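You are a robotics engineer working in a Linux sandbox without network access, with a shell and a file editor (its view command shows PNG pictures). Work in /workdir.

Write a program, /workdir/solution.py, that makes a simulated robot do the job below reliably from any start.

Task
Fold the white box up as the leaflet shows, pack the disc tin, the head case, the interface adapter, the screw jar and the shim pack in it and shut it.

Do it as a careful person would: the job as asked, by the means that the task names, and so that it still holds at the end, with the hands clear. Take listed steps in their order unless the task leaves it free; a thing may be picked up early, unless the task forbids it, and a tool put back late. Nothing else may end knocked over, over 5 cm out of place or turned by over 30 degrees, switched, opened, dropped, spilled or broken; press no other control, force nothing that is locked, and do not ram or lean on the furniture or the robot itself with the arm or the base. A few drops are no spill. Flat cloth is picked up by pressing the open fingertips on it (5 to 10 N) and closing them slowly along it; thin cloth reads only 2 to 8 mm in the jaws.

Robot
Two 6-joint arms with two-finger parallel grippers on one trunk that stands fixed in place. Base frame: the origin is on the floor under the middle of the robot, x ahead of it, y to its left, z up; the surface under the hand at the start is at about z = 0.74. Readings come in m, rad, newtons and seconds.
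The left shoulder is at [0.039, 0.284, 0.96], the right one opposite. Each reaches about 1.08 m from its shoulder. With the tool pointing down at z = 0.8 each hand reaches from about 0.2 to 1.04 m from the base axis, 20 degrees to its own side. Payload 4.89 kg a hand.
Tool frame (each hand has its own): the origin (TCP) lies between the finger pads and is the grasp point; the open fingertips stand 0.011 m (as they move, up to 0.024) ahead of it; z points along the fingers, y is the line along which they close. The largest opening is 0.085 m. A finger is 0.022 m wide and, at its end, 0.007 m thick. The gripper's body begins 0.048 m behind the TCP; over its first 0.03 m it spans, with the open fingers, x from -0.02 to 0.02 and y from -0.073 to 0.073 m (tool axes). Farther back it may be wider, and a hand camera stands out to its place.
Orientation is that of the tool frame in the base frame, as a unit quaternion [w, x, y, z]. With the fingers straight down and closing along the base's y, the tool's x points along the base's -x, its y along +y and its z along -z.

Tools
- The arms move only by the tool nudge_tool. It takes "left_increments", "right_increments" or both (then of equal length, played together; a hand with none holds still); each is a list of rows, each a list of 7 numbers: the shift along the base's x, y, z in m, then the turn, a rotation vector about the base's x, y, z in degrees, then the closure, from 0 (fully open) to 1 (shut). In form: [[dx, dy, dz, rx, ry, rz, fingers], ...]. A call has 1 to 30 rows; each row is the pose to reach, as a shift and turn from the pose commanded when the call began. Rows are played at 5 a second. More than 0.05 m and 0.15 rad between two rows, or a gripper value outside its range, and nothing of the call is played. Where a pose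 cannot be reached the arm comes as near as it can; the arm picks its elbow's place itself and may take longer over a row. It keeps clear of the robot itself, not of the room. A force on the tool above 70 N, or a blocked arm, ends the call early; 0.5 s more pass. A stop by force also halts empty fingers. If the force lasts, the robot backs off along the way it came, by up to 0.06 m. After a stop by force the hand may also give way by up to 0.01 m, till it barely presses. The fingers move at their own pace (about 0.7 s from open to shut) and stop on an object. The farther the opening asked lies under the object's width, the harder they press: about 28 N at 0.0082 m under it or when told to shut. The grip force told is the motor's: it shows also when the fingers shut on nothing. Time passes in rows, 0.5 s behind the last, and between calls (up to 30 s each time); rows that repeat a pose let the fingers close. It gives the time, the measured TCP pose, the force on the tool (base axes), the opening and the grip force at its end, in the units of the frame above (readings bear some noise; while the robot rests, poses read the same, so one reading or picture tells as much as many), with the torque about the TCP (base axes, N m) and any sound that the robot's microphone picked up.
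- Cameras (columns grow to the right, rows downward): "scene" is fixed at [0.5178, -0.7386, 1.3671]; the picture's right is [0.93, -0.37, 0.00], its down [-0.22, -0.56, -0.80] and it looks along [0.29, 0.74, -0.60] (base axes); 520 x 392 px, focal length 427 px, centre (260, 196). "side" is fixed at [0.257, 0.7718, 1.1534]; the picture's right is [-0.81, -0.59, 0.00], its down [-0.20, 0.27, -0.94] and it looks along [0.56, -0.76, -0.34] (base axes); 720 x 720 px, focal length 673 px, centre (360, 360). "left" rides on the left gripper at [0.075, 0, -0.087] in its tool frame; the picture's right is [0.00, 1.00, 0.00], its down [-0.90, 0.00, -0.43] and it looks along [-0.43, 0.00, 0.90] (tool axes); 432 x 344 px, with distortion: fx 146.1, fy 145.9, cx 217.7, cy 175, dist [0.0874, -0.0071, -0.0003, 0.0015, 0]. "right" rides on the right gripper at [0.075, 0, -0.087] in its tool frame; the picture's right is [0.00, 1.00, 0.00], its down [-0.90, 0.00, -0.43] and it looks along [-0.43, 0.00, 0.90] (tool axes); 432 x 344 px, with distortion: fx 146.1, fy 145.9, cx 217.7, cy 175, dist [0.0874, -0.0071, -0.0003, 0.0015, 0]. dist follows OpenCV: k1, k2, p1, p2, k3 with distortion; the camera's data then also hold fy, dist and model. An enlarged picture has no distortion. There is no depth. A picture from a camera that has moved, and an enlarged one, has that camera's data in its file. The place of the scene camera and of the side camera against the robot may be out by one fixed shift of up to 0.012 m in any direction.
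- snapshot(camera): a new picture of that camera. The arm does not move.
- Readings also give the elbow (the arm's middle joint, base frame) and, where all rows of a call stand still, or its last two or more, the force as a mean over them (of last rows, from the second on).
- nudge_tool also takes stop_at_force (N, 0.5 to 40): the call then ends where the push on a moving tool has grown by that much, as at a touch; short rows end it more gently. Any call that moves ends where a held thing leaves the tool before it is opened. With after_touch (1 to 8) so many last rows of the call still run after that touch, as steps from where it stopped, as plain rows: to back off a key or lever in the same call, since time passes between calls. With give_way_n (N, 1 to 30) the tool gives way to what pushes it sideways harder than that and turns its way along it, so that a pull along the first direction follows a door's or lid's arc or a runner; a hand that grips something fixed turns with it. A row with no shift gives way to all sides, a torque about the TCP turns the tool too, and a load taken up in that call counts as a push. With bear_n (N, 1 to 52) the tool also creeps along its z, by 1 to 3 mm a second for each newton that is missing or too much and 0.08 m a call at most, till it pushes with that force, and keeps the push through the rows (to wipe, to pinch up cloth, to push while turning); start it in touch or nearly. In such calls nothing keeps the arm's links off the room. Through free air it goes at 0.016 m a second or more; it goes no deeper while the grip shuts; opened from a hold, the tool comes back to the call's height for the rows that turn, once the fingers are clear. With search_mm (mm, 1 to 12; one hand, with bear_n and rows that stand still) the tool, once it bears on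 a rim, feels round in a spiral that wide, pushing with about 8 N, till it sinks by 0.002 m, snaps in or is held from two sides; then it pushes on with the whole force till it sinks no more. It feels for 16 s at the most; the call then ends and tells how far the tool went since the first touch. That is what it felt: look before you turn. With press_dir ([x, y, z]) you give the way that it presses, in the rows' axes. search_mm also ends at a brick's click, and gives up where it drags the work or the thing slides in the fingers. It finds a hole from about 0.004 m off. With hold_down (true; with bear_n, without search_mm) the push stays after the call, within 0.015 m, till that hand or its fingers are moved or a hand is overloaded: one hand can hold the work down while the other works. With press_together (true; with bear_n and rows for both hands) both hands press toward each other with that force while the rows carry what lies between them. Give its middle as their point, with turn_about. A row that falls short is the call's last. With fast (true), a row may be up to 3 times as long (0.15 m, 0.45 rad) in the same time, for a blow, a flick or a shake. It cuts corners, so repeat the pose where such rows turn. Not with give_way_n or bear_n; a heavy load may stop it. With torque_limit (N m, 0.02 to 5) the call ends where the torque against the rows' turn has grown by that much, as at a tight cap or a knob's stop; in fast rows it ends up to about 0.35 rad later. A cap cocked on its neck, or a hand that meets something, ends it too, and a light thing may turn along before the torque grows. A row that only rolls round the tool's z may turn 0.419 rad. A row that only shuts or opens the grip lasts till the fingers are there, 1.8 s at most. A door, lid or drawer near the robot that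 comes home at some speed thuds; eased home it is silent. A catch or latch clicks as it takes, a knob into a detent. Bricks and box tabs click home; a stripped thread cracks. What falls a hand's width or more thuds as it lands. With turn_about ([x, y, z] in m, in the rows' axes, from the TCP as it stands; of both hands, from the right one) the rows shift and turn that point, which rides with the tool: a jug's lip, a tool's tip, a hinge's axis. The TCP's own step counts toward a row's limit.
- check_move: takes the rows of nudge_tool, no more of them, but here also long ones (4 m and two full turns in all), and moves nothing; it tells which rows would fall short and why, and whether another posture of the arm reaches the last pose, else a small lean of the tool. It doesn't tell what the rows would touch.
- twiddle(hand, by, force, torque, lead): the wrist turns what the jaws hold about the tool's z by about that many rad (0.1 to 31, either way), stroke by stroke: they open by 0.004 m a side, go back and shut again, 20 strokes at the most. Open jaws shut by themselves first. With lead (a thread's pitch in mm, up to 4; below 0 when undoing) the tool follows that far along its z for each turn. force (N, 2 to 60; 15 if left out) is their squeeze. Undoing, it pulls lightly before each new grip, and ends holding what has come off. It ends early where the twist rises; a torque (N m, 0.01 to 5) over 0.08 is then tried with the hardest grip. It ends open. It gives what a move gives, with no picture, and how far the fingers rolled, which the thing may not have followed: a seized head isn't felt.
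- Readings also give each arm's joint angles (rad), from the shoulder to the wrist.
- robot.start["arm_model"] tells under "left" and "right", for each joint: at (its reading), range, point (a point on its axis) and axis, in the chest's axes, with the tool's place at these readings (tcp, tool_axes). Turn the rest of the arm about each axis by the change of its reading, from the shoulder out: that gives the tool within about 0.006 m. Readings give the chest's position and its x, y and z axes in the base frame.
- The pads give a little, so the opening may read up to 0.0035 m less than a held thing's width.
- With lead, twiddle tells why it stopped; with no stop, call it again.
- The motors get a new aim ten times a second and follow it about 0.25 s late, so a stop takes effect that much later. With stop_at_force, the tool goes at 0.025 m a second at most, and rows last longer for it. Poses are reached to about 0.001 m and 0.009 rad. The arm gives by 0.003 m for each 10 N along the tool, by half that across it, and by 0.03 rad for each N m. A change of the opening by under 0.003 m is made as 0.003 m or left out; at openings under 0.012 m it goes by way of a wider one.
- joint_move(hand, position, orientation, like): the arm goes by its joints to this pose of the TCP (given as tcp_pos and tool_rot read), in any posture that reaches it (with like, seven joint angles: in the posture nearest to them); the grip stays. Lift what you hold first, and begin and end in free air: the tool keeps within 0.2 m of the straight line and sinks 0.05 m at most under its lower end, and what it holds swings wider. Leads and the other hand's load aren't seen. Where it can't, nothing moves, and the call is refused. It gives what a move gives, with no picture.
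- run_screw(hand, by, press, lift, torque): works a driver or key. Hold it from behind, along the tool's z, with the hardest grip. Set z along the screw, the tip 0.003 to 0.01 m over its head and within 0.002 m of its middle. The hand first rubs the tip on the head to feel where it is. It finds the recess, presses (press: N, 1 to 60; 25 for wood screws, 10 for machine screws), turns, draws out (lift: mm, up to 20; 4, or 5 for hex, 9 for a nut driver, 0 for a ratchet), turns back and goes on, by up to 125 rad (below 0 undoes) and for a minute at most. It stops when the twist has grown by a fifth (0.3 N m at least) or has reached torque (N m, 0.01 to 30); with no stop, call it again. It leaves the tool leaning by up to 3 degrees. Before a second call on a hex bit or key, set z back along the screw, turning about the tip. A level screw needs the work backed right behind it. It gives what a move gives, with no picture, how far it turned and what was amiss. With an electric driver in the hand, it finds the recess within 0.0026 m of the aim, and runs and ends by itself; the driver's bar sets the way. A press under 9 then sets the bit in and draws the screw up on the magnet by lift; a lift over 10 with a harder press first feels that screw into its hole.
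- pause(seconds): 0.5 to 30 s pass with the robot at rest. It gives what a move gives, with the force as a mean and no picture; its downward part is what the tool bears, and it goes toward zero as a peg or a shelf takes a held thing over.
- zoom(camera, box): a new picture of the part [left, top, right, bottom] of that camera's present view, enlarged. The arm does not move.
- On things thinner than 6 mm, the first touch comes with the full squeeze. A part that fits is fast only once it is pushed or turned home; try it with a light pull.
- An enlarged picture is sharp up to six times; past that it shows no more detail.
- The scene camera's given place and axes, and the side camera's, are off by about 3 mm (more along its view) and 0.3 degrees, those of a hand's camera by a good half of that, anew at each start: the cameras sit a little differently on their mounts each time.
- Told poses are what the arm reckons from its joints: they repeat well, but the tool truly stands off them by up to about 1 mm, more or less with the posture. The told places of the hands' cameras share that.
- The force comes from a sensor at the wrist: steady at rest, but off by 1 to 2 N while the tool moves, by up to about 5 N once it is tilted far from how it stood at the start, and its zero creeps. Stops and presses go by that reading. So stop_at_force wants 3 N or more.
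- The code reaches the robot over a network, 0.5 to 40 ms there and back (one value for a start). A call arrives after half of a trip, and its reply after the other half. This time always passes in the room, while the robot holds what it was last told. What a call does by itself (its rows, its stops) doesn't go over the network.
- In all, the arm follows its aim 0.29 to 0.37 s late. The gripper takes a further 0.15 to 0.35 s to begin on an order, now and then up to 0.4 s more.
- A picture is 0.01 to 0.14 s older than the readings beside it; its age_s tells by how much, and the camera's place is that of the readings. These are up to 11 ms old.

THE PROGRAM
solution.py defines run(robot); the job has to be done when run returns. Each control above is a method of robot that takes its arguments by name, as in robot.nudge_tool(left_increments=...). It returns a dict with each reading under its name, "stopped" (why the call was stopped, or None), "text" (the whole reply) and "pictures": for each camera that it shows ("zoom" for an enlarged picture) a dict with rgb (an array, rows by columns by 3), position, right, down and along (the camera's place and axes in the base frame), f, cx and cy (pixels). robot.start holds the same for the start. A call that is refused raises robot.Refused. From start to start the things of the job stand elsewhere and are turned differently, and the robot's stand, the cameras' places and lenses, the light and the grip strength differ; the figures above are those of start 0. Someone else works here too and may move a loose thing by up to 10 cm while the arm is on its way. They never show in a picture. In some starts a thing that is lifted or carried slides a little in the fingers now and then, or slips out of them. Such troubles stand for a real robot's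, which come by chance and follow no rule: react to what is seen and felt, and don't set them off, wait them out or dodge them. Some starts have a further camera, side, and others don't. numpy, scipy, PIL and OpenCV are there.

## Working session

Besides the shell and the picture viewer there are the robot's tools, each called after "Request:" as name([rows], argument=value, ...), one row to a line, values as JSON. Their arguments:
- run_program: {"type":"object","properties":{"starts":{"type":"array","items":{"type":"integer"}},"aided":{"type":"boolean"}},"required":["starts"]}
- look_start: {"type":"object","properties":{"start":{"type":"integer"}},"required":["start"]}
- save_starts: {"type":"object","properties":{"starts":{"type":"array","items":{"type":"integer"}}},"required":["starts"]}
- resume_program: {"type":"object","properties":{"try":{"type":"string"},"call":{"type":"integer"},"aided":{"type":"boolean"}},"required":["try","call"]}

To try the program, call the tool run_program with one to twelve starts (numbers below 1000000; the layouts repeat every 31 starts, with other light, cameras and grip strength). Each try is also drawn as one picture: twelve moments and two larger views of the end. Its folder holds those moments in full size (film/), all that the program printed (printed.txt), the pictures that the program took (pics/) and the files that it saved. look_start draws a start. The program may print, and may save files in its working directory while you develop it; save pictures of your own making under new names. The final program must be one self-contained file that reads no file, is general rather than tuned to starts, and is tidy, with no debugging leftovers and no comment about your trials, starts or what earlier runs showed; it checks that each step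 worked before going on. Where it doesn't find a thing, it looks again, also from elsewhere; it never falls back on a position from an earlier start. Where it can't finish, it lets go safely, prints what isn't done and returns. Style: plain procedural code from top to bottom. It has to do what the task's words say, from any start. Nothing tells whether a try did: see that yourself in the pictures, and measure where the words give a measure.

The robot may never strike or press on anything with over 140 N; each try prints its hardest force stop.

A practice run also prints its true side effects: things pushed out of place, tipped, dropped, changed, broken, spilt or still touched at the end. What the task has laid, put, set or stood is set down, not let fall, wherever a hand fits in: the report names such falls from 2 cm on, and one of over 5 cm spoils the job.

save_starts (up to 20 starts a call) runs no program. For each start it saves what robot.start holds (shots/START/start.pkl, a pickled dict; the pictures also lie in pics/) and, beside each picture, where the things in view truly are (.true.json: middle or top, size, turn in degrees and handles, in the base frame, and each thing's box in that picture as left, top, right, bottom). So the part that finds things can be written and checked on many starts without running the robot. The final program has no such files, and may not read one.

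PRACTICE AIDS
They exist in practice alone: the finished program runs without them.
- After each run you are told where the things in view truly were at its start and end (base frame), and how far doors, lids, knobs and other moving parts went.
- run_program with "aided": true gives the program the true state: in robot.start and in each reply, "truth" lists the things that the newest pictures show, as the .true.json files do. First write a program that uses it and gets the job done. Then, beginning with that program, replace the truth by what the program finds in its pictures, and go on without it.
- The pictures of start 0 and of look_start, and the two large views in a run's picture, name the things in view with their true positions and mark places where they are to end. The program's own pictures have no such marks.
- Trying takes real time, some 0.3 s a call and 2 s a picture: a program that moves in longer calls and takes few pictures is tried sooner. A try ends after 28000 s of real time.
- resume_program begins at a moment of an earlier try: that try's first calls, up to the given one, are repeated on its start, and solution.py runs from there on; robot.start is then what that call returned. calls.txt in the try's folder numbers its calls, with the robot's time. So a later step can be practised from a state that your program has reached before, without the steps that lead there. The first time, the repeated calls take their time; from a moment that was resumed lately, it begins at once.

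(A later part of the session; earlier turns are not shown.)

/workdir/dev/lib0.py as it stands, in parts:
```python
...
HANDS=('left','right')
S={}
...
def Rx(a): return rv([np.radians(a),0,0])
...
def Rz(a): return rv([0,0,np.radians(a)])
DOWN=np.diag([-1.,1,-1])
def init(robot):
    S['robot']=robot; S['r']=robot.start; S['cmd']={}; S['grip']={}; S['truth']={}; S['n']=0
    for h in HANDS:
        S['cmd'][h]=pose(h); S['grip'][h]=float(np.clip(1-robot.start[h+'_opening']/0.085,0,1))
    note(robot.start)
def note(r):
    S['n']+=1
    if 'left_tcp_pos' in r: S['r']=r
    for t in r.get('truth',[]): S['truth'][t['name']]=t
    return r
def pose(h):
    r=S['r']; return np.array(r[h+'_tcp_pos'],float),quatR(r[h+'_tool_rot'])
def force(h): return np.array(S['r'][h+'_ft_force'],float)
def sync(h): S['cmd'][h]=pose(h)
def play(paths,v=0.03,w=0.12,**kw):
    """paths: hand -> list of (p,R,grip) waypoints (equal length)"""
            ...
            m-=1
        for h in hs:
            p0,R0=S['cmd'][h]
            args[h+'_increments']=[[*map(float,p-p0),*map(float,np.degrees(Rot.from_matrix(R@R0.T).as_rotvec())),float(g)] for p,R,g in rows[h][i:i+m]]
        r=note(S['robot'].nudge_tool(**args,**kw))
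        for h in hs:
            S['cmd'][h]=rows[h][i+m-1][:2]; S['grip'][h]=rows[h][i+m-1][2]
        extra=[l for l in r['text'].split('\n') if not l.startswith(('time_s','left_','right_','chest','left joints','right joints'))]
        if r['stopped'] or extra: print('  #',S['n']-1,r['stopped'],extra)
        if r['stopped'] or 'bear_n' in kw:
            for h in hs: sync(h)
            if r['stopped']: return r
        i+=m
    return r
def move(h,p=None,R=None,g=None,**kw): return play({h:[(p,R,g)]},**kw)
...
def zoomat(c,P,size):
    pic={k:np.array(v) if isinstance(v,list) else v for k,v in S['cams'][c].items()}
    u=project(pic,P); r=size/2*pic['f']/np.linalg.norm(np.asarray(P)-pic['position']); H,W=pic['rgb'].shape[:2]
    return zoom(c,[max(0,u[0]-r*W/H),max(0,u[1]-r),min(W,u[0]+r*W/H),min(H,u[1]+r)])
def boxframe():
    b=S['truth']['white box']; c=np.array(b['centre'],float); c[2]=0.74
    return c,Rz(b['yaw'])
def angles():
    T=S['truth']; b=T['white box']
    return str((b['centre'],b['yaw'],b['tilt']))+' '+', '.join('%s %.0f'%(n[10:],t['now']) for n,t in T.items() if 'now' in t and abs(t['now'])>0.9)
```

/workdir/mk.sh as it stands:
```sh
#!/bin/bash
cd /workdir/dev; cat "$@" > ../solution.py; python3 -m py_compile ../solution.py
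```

Request:
run_program(starts=[1], aided=true)

```text
start 1: the program ran to its end; ended at 18 s after 14 calls; force stops 0; side effects: none; picture: runs/004_start1/film.png
truly, at the start (base frame, m): white box middle [0.762, -0.059, 0.741], turned -4.0 degrees; disc tin middle [0.851, 0.344, 0.748], turned -104.0 degrees; white box inside top [0.762, -0.057, 0.743], turned -4.0 degrees; head case middle [0.949, 0.269, 0.749], turned 97.0 degrees; interface adapter middle [0.648, -0.348, 0.748], turned -95.0 degrees; screw jar middle [0.916, -0.324, 0.75], turned 75.0 degrees; shim pack middle [0.614, -0.242, 0.748], turned 46.0 degrees; white box inner wall middle [0.752, -0.214, 0.741], turned to 0.0 degrees (shut 90.0, open 0.0); white box wall top middle [0.754, -0.187, 0.741], turned to -0.0 degrees (shut 90.0, open 0.0); white box front wall middle [0.755, -0.16, 0.741], turned to -0.0 degrees (shut 90.0, open 0.0); white box left front ear middle [0.645, -0.154, 0.741], turned to -0.0 degrees (shut 90.0, open 0.0); white box right front ear middle [0.866, -0.169, 0.741], turned to -0.0 degrees (shut 90.0, open 0.0); white box left lid wing middle [0.676, 0.146, 0.741], turned to 0.0 degrees (shut 90.0, open 0.0); white box left back ear middle [0.659, 0.048, 0.741], turned to 0.0 degrees (shut 90.0, open 0.0); white box left side middle [0.652, -0.052, 0.741], turned to 0.0 degrees (shut 90.0, open 0.0); white box lid middle [0.775, 0.137, 0.741], turned to 0.0 degrees (shut 90.0, open 0.0)
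truly, at the end (base frame, m): white box middle [0.762, -0.059, 0.741], turned -4.0 degrees; disc tin middle [0.851, 0.344, 0.748], turned -104.0 degrees; white box inside top [0.762, -0.057, 0.743], turned -4.0 degrees; head case middle [0.949, 0.269, 0.749], turned 97.0 degrees; interface adapter middle [0.648, -0.348, 0.748], turned -95.0 degrees; screw jar middle [0.916, -0.324, 0.75], turned 75.0 degrees; shim pack middle [0.614, -0.242, 0.748], turned 46.0 degrees; white box inner wall middle [0.752, -0.214, 0.741], turned to 0.0 degrees (shut 90.0, open 0.0); white box wall top middle [0.754, -0.187, 0.741], turned to -0.0 degrees (shut 90.0, open 0.0); white box front wall middle [0.755, -0.16, 0.741], turned to -0.0 degrees (shut 90.0, open 0.0); white box left front ear middle [0.645, -0.154, 0.741], turned to -0.0 degrees (shut 90.0, open 0.0); white box left side middle [0.652, -0.052, 0.741], turned to 0.0 degrees (shut 90.0, open 0.0); white box right front ear middle [0.866, -0.169, 0.741], turned to -0.0 degrees (shut 90.0, open 0.0); white box right side middle [0.873, -0.067, 0.741], turned to 0.0 degrees (shut 90.0, open 0.0); white box back wall middle [0.769, 0.041, 0.741], turned to -0.0 degrees (shut 90.0, open 0.0); white box left back ear middle [0.659, 0.048, 0.741], turned to 0.0 degrees (shut 90.0, open 0.0)
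truly, parts that move: white box inner wall turns from 90 (shut) to 0 (open) degrees: 0 at the start, 0 to 0 on the way, 0 at the end; white box wall top turns from 90 (shut) to 0 (open) degrees: -0 at the start, -0 to -0 on the way, -0 at the end; white box front wall turns from 90 (shut) to 0 (open) degrees: -0 at the start, -0 to -0 on the way, -0 at the end; white box left front ear turns from 90 (shut) to 0 (open) degrees: -0 at the start, -0 to -0 on the way, -0 at the end; white box right front ear turns from 90 (shut) to 0 (open) degrees: -0 at the start, -0 to -0 on the way, -0 at the end; white box left lid wing turns from 90 (shut) to 0 (open) degrees: 0 at the start, 0 to 0 on the way, 0 at the end; white box left back ear turns from 90 (shut) to 0 (open) degrees: 0 at the start, 0 to 0 on the way, 0 at the end; white box left side turns from 90 (shut) to 0 (open) degrees: 0 at the start, 0 to 0 on the way, 0 at the end
  # 2 None ['left hand out of reach, approached as far as the arm can: row 8 (row 8: joint 3 at its end (1 is at the shoulder); short by 0.011 m and 0.017 rad)']
  # 4 None ['left hand out of reach, approached as far as the arm can: row 1 (row 1: joint 3 at its end (1 is at the shoulder); short by 0.019 m and 0.0 rad)']
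  # 6 None ['left hand out of reach, approached as far as the arm can: row 1 (row 1: joint 3 at its end (1 is at the shoulder); short by 0.013 m and 0.0 rad)']
time_s: 18.2
left_tcp_pos: [0.6757, 0.4693, 0.9055]
left_tool_rot: [0.039, -0.006, 0.999, -0.003]
left_ft_force: [-0.2, -0.3, -0.4]
left_mean force: [-0.03, -0.09, -0.35]
left_moment: [0.06, -0.02, 0.01]
left_opening: 0.0851
left_grip_force: 0.1
left_joint angles: [-0.311, 0.377, 0.0, 1.773, 2.222, 1.541, -0.297]
left_elbow: [0.2109, 0.461, 1.355]
right_tcp_pos: [0.7001, -0.2002, 0.8999]
right_tool_rot: [0.0, -0.384, 0.923, 0.001]
right_ft_force: [-0.2, -0.3, 0.0]
right_mean force: [-0.24, -0.31, 0.15]
right_moment: [0.05, -0.04, 0.01]
right_opening: 0.0847
right_grip_force: 0.2
right_joint angles: [0.131, 0.536, 0.0, 1.524, 2.059, 1.569, -0.658]
right_elbow: [0.2739, -0.385, 1.3259]
right joints allow a turn about the tool's z of: [3.665, -2.269]
chest position: [0.0001, 0.0001, 0.9598]
chest axes: [[1.0, 0.0, 0.0], [0.0, 1.0, 0.0], [0.0, 0.0, 1.0]]
```

```bash
cd /workdir; cat > mont.py <<'E'
import sys
from PIL import Image, ImageDraw
out=sys.argv[1]; cols=int(sys.argv[2]); h=int(sys.argv[3]); fs=sys.argv[4:]
ims=[Image.open(f).convert('RGB') for f in fs]
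ims=[im.resize((int(im.width*h/im.height),h),Image.LANCZOS) for im in ims]
w=max(im.width for im in ims)
W=Image.new('RGB',(w*cols,h*((len(ims)+cols-1)//cols)))
for i,im in enumerate(ims):
    ImageDraw.Draw(im).text((3,3),fs[i].split('/')[-1],fill=(255,255,0))
    W.paste(im,((i%cols)*w,(i//cols)*h))
W.save(out)
E
ls runs/004_start1/pics; python3 mont.py m.png 3 560 runs/004_start1/pics/*zoom.png
```

```text
000_left.json
000_left.png
000_right.json
000_right.png
000_scene.json
000_scene.png
000_side.json
000_side.png
003_zoom.json
003_zoom.png
005_zoom.json
005_zoom.png
008_zoom.json
008_zoom.png
012_zoom.json
012_zoom.png
014_zoom.json
014_zoom.png
017_zoom.json
017_zoom.png
```

View /workdir/m.png

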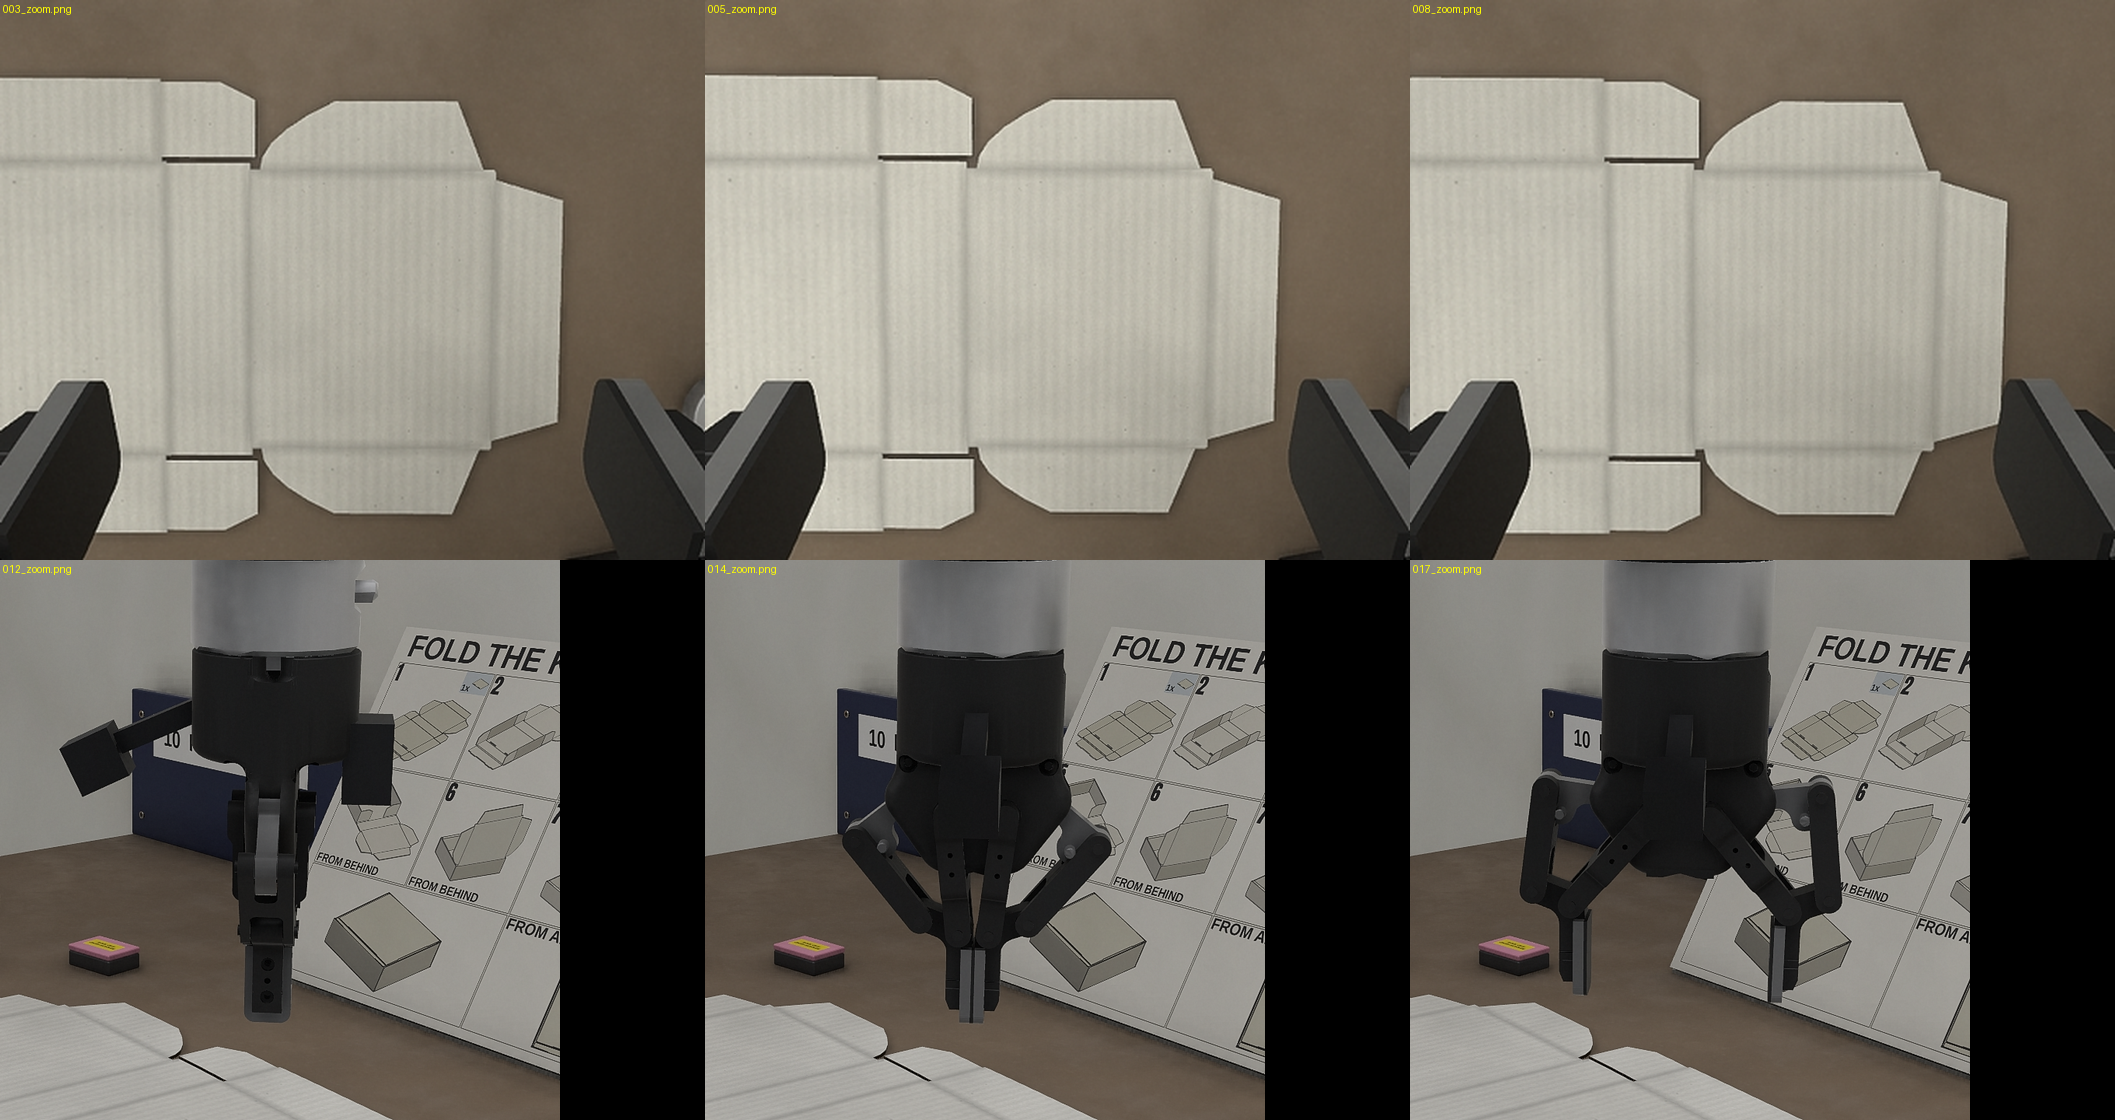

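```bash
cd /workdir/dev; cat >> lib0.py <<'E'
def ik(h,p,R):
    """joint angles (6) in the starting posture and the stretch of the arm (1 = straight)"""
    s=1 if h=='left' else -1
    W=np.asarray(p,float)-0.242*R[:,2]-[0.06,0.42*s,0.96]
    d=np.hypot(W[0],W[1]); phi=np.arctan2(W[1],W[0])+s*np.arcsin(min(1,0.134/d))
    u=np.array([np.cos(phi),np.sin(phi),0]); n=np.array([-u[1],u[0],0])
    a5=np.cross(R[:,2],n); sn=np.linalg.norm(a5); a5/=sn
    P=W-0.1*a5; r,z=P@u,P[2]; D=np.hypot(r,z)
    el=np.arccos(np.clip((D*D-0.425**2-0.392**2)/(2*0.425*0.392),-1,1))
    q2=np.arctan2(r,z)-np.arctan2(0.392*np.sin(el),0.425+0.392*np.cos(el))
    q4=q2+el+np.arctan2(a5[2],a5@u)
    q5=np.arccos(np.clip(-s*R[:,2]@n,-1,1))
    q6=s*np.arctan2(np.cross(-a5,R[:,0])@(-R[:,2]),-a5@R[:,0])
    return np.array([-s*phi,q2,el,q4,q5,q6]),D/0.817
def touch(h,d,dist,f=4,v=0.004):
    p,R=S['cmd'][h]
    return move(h,p+np.asarray(d,float)*dist,None,None,v=v,stop_at_force=f)
def bear(h,f,n=6,**kw):
    p,R=S['cmd'][h]
    return play({h:[(p,R,None)]*n},bear_n=f,**kw)
def show(tag,h=None):
    s='[%d] %s '%(S['n']-1,tag)
    for k in ([h] if h else HANDS): s+=' %s p%s F%s'%(k[0],np.round(S['Rb'].T@(pose(k)[0]-S['c'])*1000,1),np.round(S['Rb'].T@force(k),1))
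    print(s,angles())
E
cat > e2.py <<'E'
def run(robot):
    init(robot); S['cams']=robot.start['pictures']
    c,Rb=boxframe(); S['c'],S['Rb']=c,Rb
    B=lambda x,y,z: c+Rb@np.array([x,y,z])/1000
    RL=Rb@Rz(-90)@DOWN; RR=Rb@DOWN
    play({'left':[(B(0,150,120),RL,0),(B(0,150,25),RL,0)],'right':[(B(-152,-10,140),RR,1),(B(-152,-10,35),RR,1)]})
    for h in HANDS: print(h,np.round(ik(h,*pose(h))[0],3),S['r'][h+'_joint angles'])
    show('above')
    touch('left',[0,0,-1],0.02); show('left touch')
    bear('left',15,hold_down=True); show('hold')
    touch('right',[0,0,-1],0.02); show('right touch')
    z0=(pose('right')[0][2]-0.74)*1000+1.2
    move('right',B(-152,-10,z0)); show('lifted','right'); sync('right')
    touch('right',Rb[:,0],0.012,f=3,v=0.001); show('edge')
    x0=(Rb.T@(pose('right')[0]-c))[0]*1000
    zoomat('side',B(-100,0,30),0.25)
    for a in (3,6,10,20,30,45,60):
        t=np.radians(a)
        move('right',B(x0+48.5*(1-np.cos(t))-1.5*np.sin(t)+0.3,-10,z0+48.5*np.sin(t)),v=0.004); show('arc %d'%a)
    zoomat('side',B(-100,0,30),0.25)
    for x in (-110,-99,-90,-80,-70):
        move('right',B(x,-10,z0+36),v=0.005); show('push %d'%x)
        move('right',B(-135,-10,z0+36),v=0.01); show('back')
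    note(robot.pause(seconds=20)); show('later')
    zoomat('side',B(-100,0,30),0.25)
E
/workdir/mk.sh lib0.py e2.py
```

```text
(no output)
```

Request:
run_program(starts=[1], aided=true)

```text
start 1: the program ran to its end; ended at 60 s after 27 calls; force stops 0; side effects: kit box lid is still touched; picture: runs/005_start1/film.png
truly, at the start (base frame, m): white box middle [0.762, -0.059, 0.741], turned -4.0 degrees; disc tin middle [0.851, 0.344, 0.748], turned -104.0 degrees; white box inside top [0.762, -0.057, 0.743], turned -4.0 degrees; head case middle [0.949, 0.269, 0.749], turned 97.0 degrees; interface adapter middle [0.648, -0.348, 0.748], turned -95.0 degrees; screw jar middle [0.916, -0.324, 0.75], turned 75.0 degrees; shim pack middle [0.614, -0.242, 0.748], turned 46.0 degrees; white box inner wall middle [0.752, -0.214, 0.741], turned to 0.0 degrees (shut 90.0, open 0.0); white box wall top middle [0.754, -0.187, 0.741], turned to -0.0 degrees (shut 90.0, open 0.0); white box front wall middle [0.755, -0.16, 0.741], turned to -0.0 degrees (shut 90.0, open 0.0); white box left front ear middle [0.645, -0.154, 0.741], turned to -0.0 degrees (shut 90.0, open 0.0); white box right front ear middle [0.866, -0.169, 0.741], turned to -0.0 degrees (shut 90.0, open 0.0); white box left lid wing middle [0.676, 0.146, 0.741], turned to 0.0 degrees (shut 90.0, open 0.0); white box left back ear middle [0.659, 0.048, 0.741], turned to 0.0 degrees (shut 90.0, open 0.0); white box left side middle [0.652, -0.052, 0.741], turned to 0.0 degrees (shut 90.0, open 0.0); white box lid middle [0.775, 0.137, 0.741], turned to 0.0 degrees (shut 90.0, open 0.0)
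truly, at the end (base frame, m): white box middle [0.762, -0.059, 0.742], turned -4.0 degrees; disc tin middle [0.851, 0.344, 0.748], turned -104.0 degrees; white box inside top [0.763, -0.058, 0.743], turned -4.0 degrees; head case middle [0.949, 0.269, 0.749], turned 97.0 degrees; interface adapter middle [0.648, -0.348, 0.748], turned -95.0 degrees; screw jar middle [0.916, -0.324, 0.75], turned 75.0 degrees; shim pack middle [0.614, -0.242, 0.748], turned 46.0 degrees; white box lid middle [0.776, 0.137, 0.741], turned to 0.1 degrees (shut 90.0, open 0.0); white box back wall middle [0.769, 0.041, 0.741], turned to -0.1 degrees (shut 90.0, open 0.0); white box left side middle [0.652, -0.052, 0.742], turned to 0.4 degrees (shut 90.0, open 0.0); white box right lid wing middle [0.876, 0.133, 0.742], turned to 0.1 degrees (shut 90.0, open 0.0); white box left front ear middle [0.645, -0.154, 0.742], turned to -0.0 degrees (shut 90.0, open 0.0); white box left lid wing middle [0.676, 0.146, 0.742], turned to 0.1 degrees (shut 90.0, open 0.0); white box right back ear middle [0.879, 0.033, 0.742], turned to -0.0 degrees (shut 90.0, open 0.0); white box left back ear middle [0.659, 0.048, 0.742], turned to -0.0 degrees (shut 90.0, open 0.0); white box lid flap middle [0.782, 0.227, 0.741], turned to 0.0 degrees (shut 90.0, open 0.0)
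truly, parts that move: white box inner wall turns from 90 (shut) to 0 (open) degrees: 0 at the start, 0 to 0 on the way, 0 at the end; white box wall top turns from 90 (shut) to 0 (open) degrees: -0 at the start, -0 to -0 on the way, -0 at the end; white box front wall turns from 90 (shut) to 0 (open) degrees: -0 at the start, -0 to -0 on the way, 0 at the end; white box left front ear turns from 90 (shut) to 0 (open) degrees: -0 at the start, -0 to -0 on the way, -0 at the end; white box right front ear turns from 90 (shut) to 0 (open) degrees: -0 at the start, -0 to -0 on the way, -0 at the end; white box left lid wing turns from 90 (shut) to 0 (open) degrees: 0 at the start, 0 to 0.1 on the way, 0.1 at the end; white box left back ear turns from 90 (shut) to 0 (open) degrees: 0 at the start, 0 to 0 on the way, -0 at the end; white box left side turns from 90 (shut) to 0 (open) degrees: 0 at the start, 0 to 0.4 on the way, 0.4 at the end
24.9] F[-0.2 -0.1 -0.2] ([0.762, -0.059, 0.742], -4.0, 0) 
[8] arc 3  l p[1.000e-01 1.496e+02 1.370e+01] F[-3.8  1.1 14.3] r p[-145.2   -9.9   26.9] F[-1.  -0.9 -0.1] ([0.762, -0.059, 0.742], -4.0, 0) 
[9] arc 6  l p[1.000e-01 1.496e+02 1.370e+01] F[-4.3  0.9 14.7] r p[-145.4   -9.8   30.1] F[ 0.  -0.2 -0.3] ([0.762, -0.059, 0.742], -4.0, 0) 
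[10] arc 10  l p[1.000e-01 1.495e+02 1.370e+01] F[-3.6  1.  13.9] r p[-144.   -10.3   33.2] F[0.2 0.3 0. ] ([0.762, -0.059, 0.742], -4.0, 0) 
[11] arc 20  l p[1.000e-01 1.495e+02 1.370e+01] F[-3.6  1.1 14.3] r p[-142.6  -10.2   41.6] F[-0.3 -0.3  0.4] ([0.762, -0.059, 0.742], -4.0, 0) 
[12] arc 30  l p[1.000e-01 1.495e+02 1.370e+01] F[-3.6  1.1 14.7] r p[-139.1   -9.9   49.1] F[-0.1 -0.2  0.8] ([0.762, -0.059, 0.742], -4.0, 0) 
[13] arc 45  l p[1.000e-01 1.495e+02 1.370e+01] F[-3.5  0.9 14.6] r p[-131.8   -9.8   58.9] F[-0.1 -0.1  0. ] ([0.762, -0.059, 0.742], -4.0, 0) 
[14] arc 60  l p[  0.2 149.5  13.7] F[-3.7  1.3 14.4] r p[-121.7  -10.    66.7] F[-0.5  0.2 -0.1] ([0.762, -0.059, 0.742], -4.0, 0) 
[16] push -110  l p[  0.2 149.5  13.7] F[-3.4  0.9 14.2] r p[-109.9   -9.5   60.8] F[ 0.3 -0.5  0.5] ([0.762, -0.059, 0.742], -4.0, 0) 
[17] back  l p[  0.2 149.5  13.7] F[-2.7  1.  13.9] r p[-135.2   -9.9   60.9] F[ 0.4 -0.1 -0.2] ([0.762, -0.059, 0.742], -4.0, 0) 
[18] push -99  l p[  0.2 149.5  13.7] F[-3.6  1.4 14.9] r p[-98.5 -10.1  60.3] F[-0.6 -0.3  0.4] ([0.762, -0.059, 0.742], -4.0, 0) 
[19] back  l p[  0.2 149.5  13.7] F[-2.6  1.  14. ] r p[-134.8   -9.9   60.3] F[0.6 0.1 0.3] ([0.762, -0.059, 0.742], -4.0, 0) 
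[20] push -90  l p[  0.2 149.5  13.7] F[-3.3  1.3 13.9] r p[-89.3 -10.2  60.5] F[-0.3 -0.6  0.4] ([0.762, -0.059, 0.742], -4.0, 0) 
[21] back  l p[  0.3 149.5  13.7] F[-3.1  1.3 14.3] r p[-134.7  -10.    61. ] F[ 0.8 -0.5  0.2] ([0.762, -0.059, 0.742], -4.0, 0) 
[22] push -80  l p[  0.3 149.5  13.7] F[-2.7  0.4 14. ] r p[-79.9  -9.5  60.5] F[-0.2 -0.5  0.6] ([0.762, -0.059, 0.742], -4.0, 0) 
[23] back  l p[  0.3 149.5  13.7] F[-2.6  0.4 14.2] r p[-134.7  -10.6   60.6] F[ 0.3  0.2 -0.4] ([0.762, -0.059, 0.742], -4.0, 0) 
[24] push -70  l p[  0.3 149.5  13.7] F[-3.   0.9 14. ] r p[-69.6 -10.3  61. ] F[ 0.6 -0.4  0.4] ([0.762, -0.059, 0.742], -4.0, 0) 
[25] back  l p[  0.3 149.5  13.7] F[-2.4  1.1 14. ] r p[-134.6  -10.    60.3] F[ 0.7 -0.1  0. ] ([0.762, -0.059, 0.742], -4.0, 0) 
[26] later  l p[  0.4 149.4  13.7] F[-2.2  0.4 14. ] r p[-134.9  -10.    60.4] F[0.7 0.  0.1] ([0.762, -0.059, 0.742], -4.0, 0)
```

```bash
cd /workdir; head -14 runs/005_start1/printed.txt | cut -c1-260; python3 mont.py m.png 2 560 $(ls runs/005_start1/pics/*zoom.png | head -2)
```

```text
left [ 0.262  0.929  1.199  2.129  1.572 -1.381] [0.264, 0.929, 0.0, 1.199, 2.129, 1.574, -1.381]
right [0.377 0.673 1.675 2.348 1.571 0.447] [0.377, 0.674, 0.0, 1.674, 2.347, 1.571, 0.447]
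[1] above  l p[-1.000e-01  1.499e+02  2.510e+01] F[-0.2 -0.4  0.8] r p[-152.    -9.6   35.4] F[-0.3 -0.4  1. ] ([0.762, -0.059, 0.741], -4.0, 0) 
  # 2 stopped in row 5 (left hand): the force on the tool changed by as much as was asked; the commanded pose now lies on the row's line, as far along as the tool got ["stopped in row 5 (left hand): the force on the tool changed by as much as was asked; the co
[2] left touch  l p[-1.000e-01  1.496e+02  1.420e+01] F[ 0.1 -0.2  1.1] r p[-152.    -9.7   35.2] F[ 0.2 -0.3  1. ] ([0.762, -0.059, 0.742], -4.0, 0) 
[3] hold  l p[ -0.  149.6  13.8] F[-4.7  1.4 14.5] r p[-152.3   -9.7   35.5] F[ 0.2 -0.1  0.8] ([0.762, -0.059, 0.742], -4.0, 0) 
  # 4 stopped in row 5 (right hand): the force on the tool changed by as much as was asked; the commanded pose now lies on the row's line, as far along as the tool got ["stopped in row 5 (right hand): the force on the tool changed by as much as was asked; the 
[4] right touch  l p[ -0.  149.6  13.7] F[-4.   1.2 14.1] r p[-153.1   -9.5   23.6] F[ 0.1  0.  -0.1] ([0.762, -0.059, 0.742], -4.0, 0) 
[5] lifted  r p[-151.5  -10.9   25.2] F[ 0.1  0.2 -0.1] ([0.762, -0.059, 0.742], -4.0, 0) 
  # 6 stopped in row 9 (right hand): the force on the tool changed by as much as was asked; the commanded pose now lies on the row's line, as far along as the tool got ["stopped in row 9 (right hand): the force on the tool changed by as much as was asked; the 
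[6] edge  l p[1.000e-01 1.496e+02 1.370e+01] F[-3.9  1.3 14.4] r p[-145.4  -10.5   24.9] F[-0.2 -0.1 -0.2] ([0.762, -0.059, 0.742], -4.0, 0) 
[8] arc 3  l p[1.000e-01 1.496e+02 1.370e+01] F[-3.8  1.1 14.3] r p[-145.2   -9.9   26.9] F[-1.  -0.9 -0.1] ([0.762, -0.059, 0.742], -4.0, 0) 
[9] arc 6  l p[1.000e-01 1.496e+02 1.370e+01] F[-4.3  0.9 14.7] r p[-145.4   -9.8   30.1] F[ 0.  -0.2 -0.3] ([0.762, -0.059, 0.742], -4.0, 0) 
[10] arc 10  l p[1.000e-01 1.495e+02 1.370e+01] F[-3.6  1.  13.9] r p[-144.   -10.3   33.2] F[0.2 0.3 0. ] ([0.762, -0.059, 0.742], -4.0, 0) 
```

View /workdir/m.png

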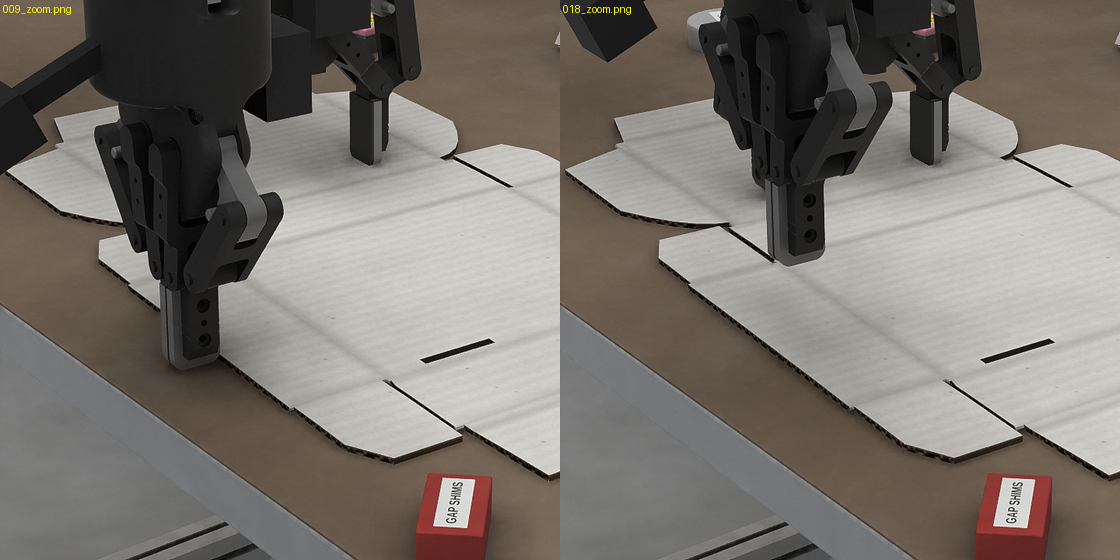

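```bash
cd /workdir/dev; python3 - <<'E'
s=open('lib0.py').read()
s=s.replace("if r['stopped'] or extra: print('  #',S['n']-1,r['stopped'],extra)","if (r['stopped'] or extra) and 'as much as was asked' not in str(r['stopped']): print('  #',S['n']-1,str(extra)[:250])")
s=s.replace("S={}\n","S={}\nnp.set_printoptions(suppress=True)\n_log=open('log.txt','w')\ndef print(*a):\n    _log.write(' '.join(map(str,a))+'\\n'); _log.flush()\n")
open('lib0.py','w').write(s)
E
cat > e3.py <<'E'
def run(robot):
    init(robot); S['cams']=robot.start['pictures']
    c,Rb=boxframe(); S['c'],S['Rb']=c,Rb
    B=lambda x,y,z: c+Rb@np.array([x,y,z])/1000
    RL=Rb@Rz(-90)@DOWN; RR=Rb@DOWN
    play({'left':[(B(0,150,120),RL,0),(B(0,150,25),RL,0)],'right':[(B(-152,-10,140),RR,1),(B(-152,-10,35),RR,1)]})
    touch('left',[0,0,-1],0.02)
    bear('left',25,hold_down=True); show('hold')
    for R,x0,name in ((RR,-146,'xside'),(Rb@Rz(90)@DOWN,-142,'yface')):
      for inter in (1.0,2.0):
        move('right',B(-156,-10,60),R); move('right',B(-156,-10,30),R)
        touch('right',[0,0,-1],0.02); show('right touch','right')
        z0=(pose('right')[0][2]-0.74)*1000+0.8
        move('right',B(-152,-10,z0));sync('right')
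        touch('right',Rb[:,0],0.015,f=3,v=0.001); show('edge '+name,'right')
        x0=(Rb.T@(pose('right')[0]-c))[0]*1000
        for a in (0,2,4,7,10,20,30):
            t=np.radians(a)
            move('right',B(x0+48.5*(1-np.cos(t))-1.5*np.sin(t)+inter,-10,z0+48.5*np.sin(t)),v=0.004); show('arc %d'%a,'right')
        zoomat('side',B(-100,0,30),0.25)
        if S['truth']['white box left side']['now']>10: break
      else: continue
      break
    for a in (40,50,60):
        t=np.radians(a)
        move('right',B(x0+48.5*(1-np.cos(t))-1.5*np.sin(t)+inter,-10,z0+48.5*np.sin(t)-(a-30)/4),v=0.004); show('arc %d'%a,'right')
    for x in (-110,-99,-90,-80,-70):
        move('right',B(x,-10,z0+32),v=0.005); show('push %d'%x,'right')
        move('right',B(-135,-10,z0+32),v=0.01); show('back','right')
    note(robot.pause(seconds=20)); show('later')
    zoomat('side',B(-100,0,30),0.25)
E
/workdir/mk.sh lib0.py e3.py
```

```text
(no output)
```

Request:
run_program(starts=[1], aided=true)

```text
start 1: the program ran to its end; ended at 106 s after 70 calls; force stops 0; side effects: kit box lid is still touched; picture: runs/006_start1/film.png
truly, at the start (base frame, m): white box middle [0.762, -0.059, 0.741], turned -4.0 degrees; disc tin middle [0.851, 0.344, 0.748], turned -104.0 degrees; white box inside top [0.762, -0.057, 0.743], turned -4.0 degrees; head case middle [0.949, 0.269, 0.749], turned 97.0 degrees; interface adapter middle [0.648, -0.348, 0.748], turned -95.0 degrees; screw jar middle [0.916, -0.324, 0.75], turned 75.0 degrees; shim pack middle [0.614, -0.242, 0.748], turned 46.0 degrees; white box inner wall middle [0.752, -0.214, 0.741], turned to 0.0 degrees (shut 90.0, open 0.0); white box wall top middle [0.754, -0.187, 0.741],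 turned to -0.0 degrees (shut 90.0, open 0.0); white box front wall middle [0.755, -0.16, 0.741], turned to -0.0 degrees (shut 90.0, open 0.0); white box left front ear middle [0.645, -0.154, 0.741], turned to -0.0 degrees (shut 90.0, open 0.0); white box right front ear middle [0.866, -0.169, 0.741], turned to -0.0 degrees (shut 90.0, open 0.0); white box left lid wing middle [0.676, 0.146, 0.741], turned to 0.0 degrees (shut 90.0, open 0.0); white box left back ear middle [0.659, 0.048, 0.741], turned to 0.0 degrees (shut 90.0, open 0.0); white box left side middle [0.652, -0.052, 0.741], turned to 0.0 degrees (shut 90.0, open 0.0); white box lid middle [0.775, 0.137, 0.741], turned to 0.0 degrees (shut 90.0, open 0.0)
truly, at the end (base frame, m): white box middle [0.767, -0.06, 0.742], turned -3.0 degrees; disc tin middle [0.851, 0.344, 0.748], turned -104.0 degrees; white box inside top [0.767, -0.058, 0.743], turned -3.0 degrees; head case middle [0.949, 0.269, 0.749], turned 97.0 degrees; interface adapter middle [0.648, -0.348, 0.748], turned -95.0 degrees; screw jar middle [0.916, -0.324, 0.75], turned 75.0 degrees; shim pack middle [0.614, -0.242, 0.748], turned 46.0 degrees; white box lid middle [0.777, 0.136, 0.741], turned to 0.1 degrees (shut 90.0, open 0.0); white box back wall middle [0.772, 0.041, 0.741], turned to -0.1 degrees (shut 90.0, open 0.0); white box left side middle [0.656, -0.054, 0.741], turned to 0.0 degrees (shut 90.0, open 0.0); white box left lid wing middle [0.677, 0.144, 0.742], turned to 0.3 degrees (shut 90.0, open 0.0); white box right lid wing middle [0.877, 0.134, 0.742], turned to 0.3 degrees (shut 90.0, open 0.0); white box left front ear middle [0.651, -0.157, 0.742], turned to 0.0 degrees (shut 90.0, open 0.0); white box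 left back ear middle [0.662, 0.046, 0.742], turned to 1.0 degrees (shut 90.0, open 0.0); white box right back ear middle [0.882, 0.034, 0.742], turned to 1.0 degrees (shut 90.0, open 0.0); white box lid flap middle [0.782, 0.227, 0.741], turned to 0.0 degrees (shut 90.0, open 0.0)
truly, parts that move: white box inner wall turns from 90 (shut) to 0 (open) degrees: 0 at the start, 0 to 0 on the way, 0 at the end; white box wall top turns from 90 (shut) to 0 (open) degrees: -0 at the start, -0 to -0 on the way, -0 at the end; white box front wall turns from 90 (shut) to 0 (open) degrees: -0 at the start, -0 to 0.1 on the way, 0.1 at the end; white box left front ear turns from 90 (shut) to 0 (open) degrees: -0 at the start, -0.1 to 0.1 on the way, 0 at the end; white box right front ear turns from 90 (shut) to 0 (open) degrees: -0 at the start, -0 to -0 on the way, -0 at the end; white box left lid wing turns from 90 (shut) to 0 (open) degrees: 0 at the start, 0 to 0.3 on the way, 0.3 at the end; white box left back ear turns from 90 (shut) to 0 (open) degrees: 0 at the start, 0 to 1.3 on the way, 1 at the end; white box left side turns from 90 (shut) to 0 (open) degrees: 0 at the start, -0.1 to 9.2 on the way, 0 at the end
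```

```bash
cd /workdir; d=$(ls -d runs/* | tail -1); ls $d; cat $d/log.txt | cut -c1-200;  python3 mont.py m.png 3 500 $d/pics/*zoom.png
```

```text
calls.txt
film
film.png
log.txt
pics
printed.txt
solution.py
[3] hold  l p[  0.7 149.8  13.4] F[-6.9  2.  26.3] r p[-152.5  -10.2   35.4] F[ 0.1 -0.6  1.1] ([0.762, -0.059, 0.742], -4.0, 0) 
[6] right touch  r p[-156.5  -10.    23.8] F[-0.1 -0.4  0.6] ([0.762, -0.059, 0.742], -4.0, 0) 
[8] edge xside  r p[-145.7  -10.    24.9] F[-0.8 -0.9  0.2] ([0.762, -0.059, 0.742], -4.0, 0) 
[9] arc 0  r p[-145.3  -10.1   24.5] F[-3.3  0.4  0.7] ([0.762, -0.059, 0.742], -4.0, 0) 
[10] arc 2  r p[-145.2  -10.2   25.4] F[-3.2  0.4 -0.4] ([0.762, -0.059, 0.742], -4.0, 0) 
[11] arc 4  r p[-145.1  -10.3   27.1] F[-2.9  1.3 -0.8] ([0.762, -0.059, 0.743], -4.0, 1) 
[12] arc 7  r p[-145.   -10.5   28.9] F[-3.1  0.9 -0.9] ([0.762, -0.059, 0.745], -4.0, 1) left side 1, lid 2
[13] arc 10  r p[-144.9  -10.7   31.5] F[-5.2 -0.5 -0.7] ([0.762, -0.059, 0.746], -4.0, 2) left side 2, lid 2
[14] arc 20  r p[-144.5  -10.1   39.6] F[-8.1  0.3 -0.7] ([0.762, -0.059, 0.751], -4.0, 5) left side 5, lid 4
[15] arc 30  r p[-141.8  -10.4   47.1] F[-10.    0.4  -1.2] ([0.765, -0.059, 0.756], -3.0, 7) left back ear 1, left side 7, lid 6, back wall 1, right back ear 2
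[19] right touch  r p[-155.7   -9.7   23.8] F[0.8 0.6 0.5] ([0.765, -0.06, 0.742], -3.0, 0) left back ear 1, right back ear 1
[21] edge xside  r p[-143.3  -10.7   24.5] F[ 0.  -0.4  0.3] ([0.765, -0.06, 0.742], -3.0, 0) left back ear 1, right back ear 1
[22] arc 0  r p[-142.8  -10.5   24.3] F[-4.8 -1.1  1.2] ([0.765, -0.06, 0.742], -3.0, 0) left back ear 1, right back ear 1
[23] arc 2  r p[-142.4  -10.5   25.8] F[-4.9 -1.4 -0.4] ([0.765, -0.06, 0.742], -3.0, 0) left back ear 1, left side 1, right back ear 1
[24] arc 4  r p[-142.6  -10.4   27.3] F[-4.9 -1.  -1. ] ([0.765, -0.06, 0.743], -3.0, 1) left back ear 1, left side 2, right back ear 1
[25] arc 7  r p[-142.6  -10.5   29.7] F[-4.3 -0.8 -0.8] ([0.765, -0.06, 0.745], -3.0, 2) left back ear 1, left side 2, lid 2, right back ear 1
[26] arc 10  r p[-142.5  -10.1   32. ] F[-4.8 -0.8 -0.5] ([0.765, -0.06, 0.747], -3.0, 3) left back ear 1, left side 2, lid 2, right back ear 1
[27] arc 20  r p[-142.1   -9.5   39.4] F[-9.9 -1.5 -0.7] ([0.765, -0.059, 0.751], -3.0, 5) left back ear 1, left side 6, lid 4, back wall 1, right back ear 1
[28] arc 30  r p[-139.3   -9.6   47.1] F[-12.2  -2.2  -1.2] ([0.767, -0.059, 0.755], -3.0, 7) left back ear 1, left side 9, lid 6, back wall 1, right back ear 2
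[32] right touch  r p[-156.1   -9.6   23.9] F[ 0.4 -0.4  0.8] ([0.767, -0.06, 0.742], -3.0, 0) left back ear 1, right back ear 1
[34] edge yface  r p[-136.2  -10.8   24.8] F[0.2 0.6 0.4] ([0.767, -0.06, 0.742], -3.0, 0) left back ear 1, right back ear 1
[35] arc 0  r p[-134.9  -10.    25.2] F[-1.6  0.9  3.2] ([0.767, -0.06, 0.742], -3.0, 0) left back ear 1, right back ear 1
[36] arc 2  r p[-135.2  -10.1   26.1] F[0.7 0.1 0.9] ([0.767, -0.06, 0.742], -3.0, 0) left back ear 1, right back ear 1
[37] arc 4  r p[-135.1   -9.3   27.2] F[ 0.1  0.1 -0.3] ([0.767, -0.06, 0.742], -3.0, 0) left back ear 1, right back ear 1
[38] arc 7  r p[-134.4   -9.9   29.6] F[ 0.3 -0.5 -0.2] ([0.767, -0.06, 0.742], -3.0, 0) left back ear 1, right back ear 1
[39] arc 10  r p[-135.  -10.   32.] F[ 0.3 -0.3 -0.1] ([0.767, -0.06, 0.742], -3.0, 0) left back ear 1, right back ear 1
[40] arc 20  r p[-132.1  -10.1   40.7] F[0.5 0.1 0.2] ([0.767, -0.06, 0.742], -3.0, 0) left back ear 1, right back ear 1
[41] arc 30  r p[-129.    -9.9   48.1] F[-0.1  0.1 -0.2] ([0.767, -0.06, 0.742], -3.0, 0) left back ear 1, right back ear 1
[45] right touch  r p[-155.8   -9.3   23.5] F[0.2 0.8 1.8] ([0.767, -0.06, 0.742], -3.0, 0) left back ear 1, right back ear 1
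[47] edge yface  r p[-136.8  -10.6   23.8] F[0.4 0.4 0. ] ([0.767, -0.06, 0.742], -3.0, 0) left back ear 1, right back ear 1
[48] arc 0  r p[-134.6  -10.1   25.4] F[-1.2  0.9  2.2] ([0.767, -0.06, 0.742], -3.0, 0) left back ear 1, right back ear 1
[49] arc 2  r p[-134.    -9.7   26.4] F[0.4 0.1 0.2] ([0.767, -0.06, 0.742], -3.0, 0) left back ear 1, right back ear 1
[50] arc 4  r p[-134.7   -9.7   28. ] F[ 0.9  0.3 -0.5] ([0.767, -0.06, 0.742], -3.0, 0) left back ear 1, right back ear 1
[51] arc 7  r p[-133.7  -10.    30.4] F[0.7 0.3 0.1] ([0.767, -0.06, 0.742], -3.0, 0) left back ear 1, right back ear 1
[52] arc 10  r p[-134.4  -10.2   32.9] F[0.9 0.3 0.5] ([0.767, -0.06, 0.742], -3.0, 0) left back ear 1, right back ear 1
[53] arc 20  r p[-132.2   -9.4   40.7] F[0.2 0.1 0.2] ([0.767, -0.06, 0.742], -3.0, 0) left back ear 1, right back ear 1
[54] arc 30  r p[-128.3  -10.1   48.9] F[0.2 0.2 0. ] ([0.767, -0.06, 0.742], -3.0, 0) left back ear 1, right back ear 1
[56] arc 40  r p[-124.3   -9.7   52.8] F[ 0.5 -0.3 -0.1] ([0.767, -0.06, 0.742], -3.0, 0) left back ear 1, right back ear 1
[57] arc 50  r p[-118.5  -10.3   56.3] F[0.1 0.  0.4] ([0.767, -0.06, 0.742], -3.0, 0) left back ear 1, right back ear 1
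[58] arc 60  r p[-111.3   -9.5   59. ] F[ 0.5  0.8 -0.1] ([0.767, -0.06, 0.742], -3.0, 0) left back ear 1, right back ear 1
[59] push -110  r p[-109.6   -9.6   57.1] F[-0.   0.3  0.3] ([0.767, -0.06, 0.742], -3.0, 0) left back ear 1, right back ear 1
[60] back  r p[-135.1  -10.3   56.7] F[ 0.6 -0.1  0.6] ([0.767, -0.06, 0.742], -3.0, 0) left back ear 1, right back ear 1
[61] push -99  r p[-99.   -9.9  56.5] F[ 0.5 -0.4  0.8] ([0.767, -0.06, 0.742], -3.0, 0) left back ear 1, right back ear 1
[62] back  r p[-134.9   -9.6   56.9] F[1.  0.6 0.2] ([0.767, -0.06, 0.742], -3.0, 0) left back ear 1, right back ear 1
[63] push -90  r p[-89.9  -9.9  57. ] F[ 0.3 -0.3  0.1] ([0.767, -0.06, 0.742], -3.0, 0) left back ear 1, right back ear 1
[64] back  r p[-134.5   -9.8   56.8] F[-0.3  1.1  0.2] ([0.767, -0.06, 0.742], -3.0, 0) left back ear 1, right back ear 1
[65] push -80  r p[-80.   -9.9  56.7] F[0.5 0.1 0.7] ([0.767, -0.06, 0.742], -3.0, 0) left back ear 1, right back ear 1
[66] back  r p[-134.8  -10.2   56.3] F[0.8 0.3 0.1] ([0.767, -0.06, 0.742], -3.0, 0) left back ear 1, right back ear 1
[67] push -70  r p[-70.  -10.   56.4] F[ 0.1 -0.1  0.2] ([0.767, -0.06, 0.742], -3.0, 0) left back ear 1, right back ear 1
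[68] back  r p[-134.7  -10.    56.2] F[0.1 0.2 0.1] ([0.767, -0.06, 0.742], -3.0, 0) left back ear 1, right back ear 1
[69] later  l p[  2.1 149.2  13. ] F[-1.9  0.5 24.6] r p[-134.6   -9.9   56.3] F[ 0.2 -0.5  0. ] ([0.767, -0.06, 0.742], -3.0, 0) left back ear 1, right back ear 1
```

```bash
cd /workdir/dev; cat > e4.py <<'E'
def run(robot):
    init(robot); S['cams']=robot.start['pictures']
    c,Rb=boxframe(); S['c'],S['Rb']=c,Rb
    B=lambda x,y,z: c+Rb@np.array([x,y,z])/1000
    RL=Rb@Rx(-25)@Rz(-90)@DOWN; RR=Rb@DOWN
    play({'left':[(B(40,55,120),RL,1),(B(40,55,35),RL,1)],'right':[(B(-152,-25,140),RR,1),(B(-152,-25,30),RR,1)]},v=0.045)
    touch('left',[0,0,-1],0.02)
    bear('left',20,n=4,hold_down=True,press_dir=[0,0,-1]); show('hold')
    z0=24.6; x0=-145.7; inter=1.3; Y=-25
    move('right',B(-149,Y,z0),v=0.003);sync('right')
    def arc(a):
        t=np.radians(a)
        return B(x0+48.5*(1-np.cos(t))-1.5*np.sin(t)+inter,Y,z0+48.5*np.sin(t)),None,None
    for aa in ((0,0,3,6,10),(15,20),(25,30),(35,40,45)):
        play({'right':[arc(a) for a in aa]},v=0.003); show('arc %d'%aa[-1],'right')
    zoomat('side',B(-100,0,30),0.25)
    for x,z in ((-120,32),(-108,32),(-99,32),(-90,32),(-80,30),(-68,25)):
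        move('right',B(x,Y,z0+z),v=0.008); show('push %d'%x,'right')
        move('right',B(-140,Y,z0+z),v=0.02); show('back','right')
    note(robot.pause(seconds=10)); show('later')
    zoomat('side',B(-100,0,30),0.25)
E
/workdir/mk.sh lib0.py e4.py
```

```text
(no output)
```

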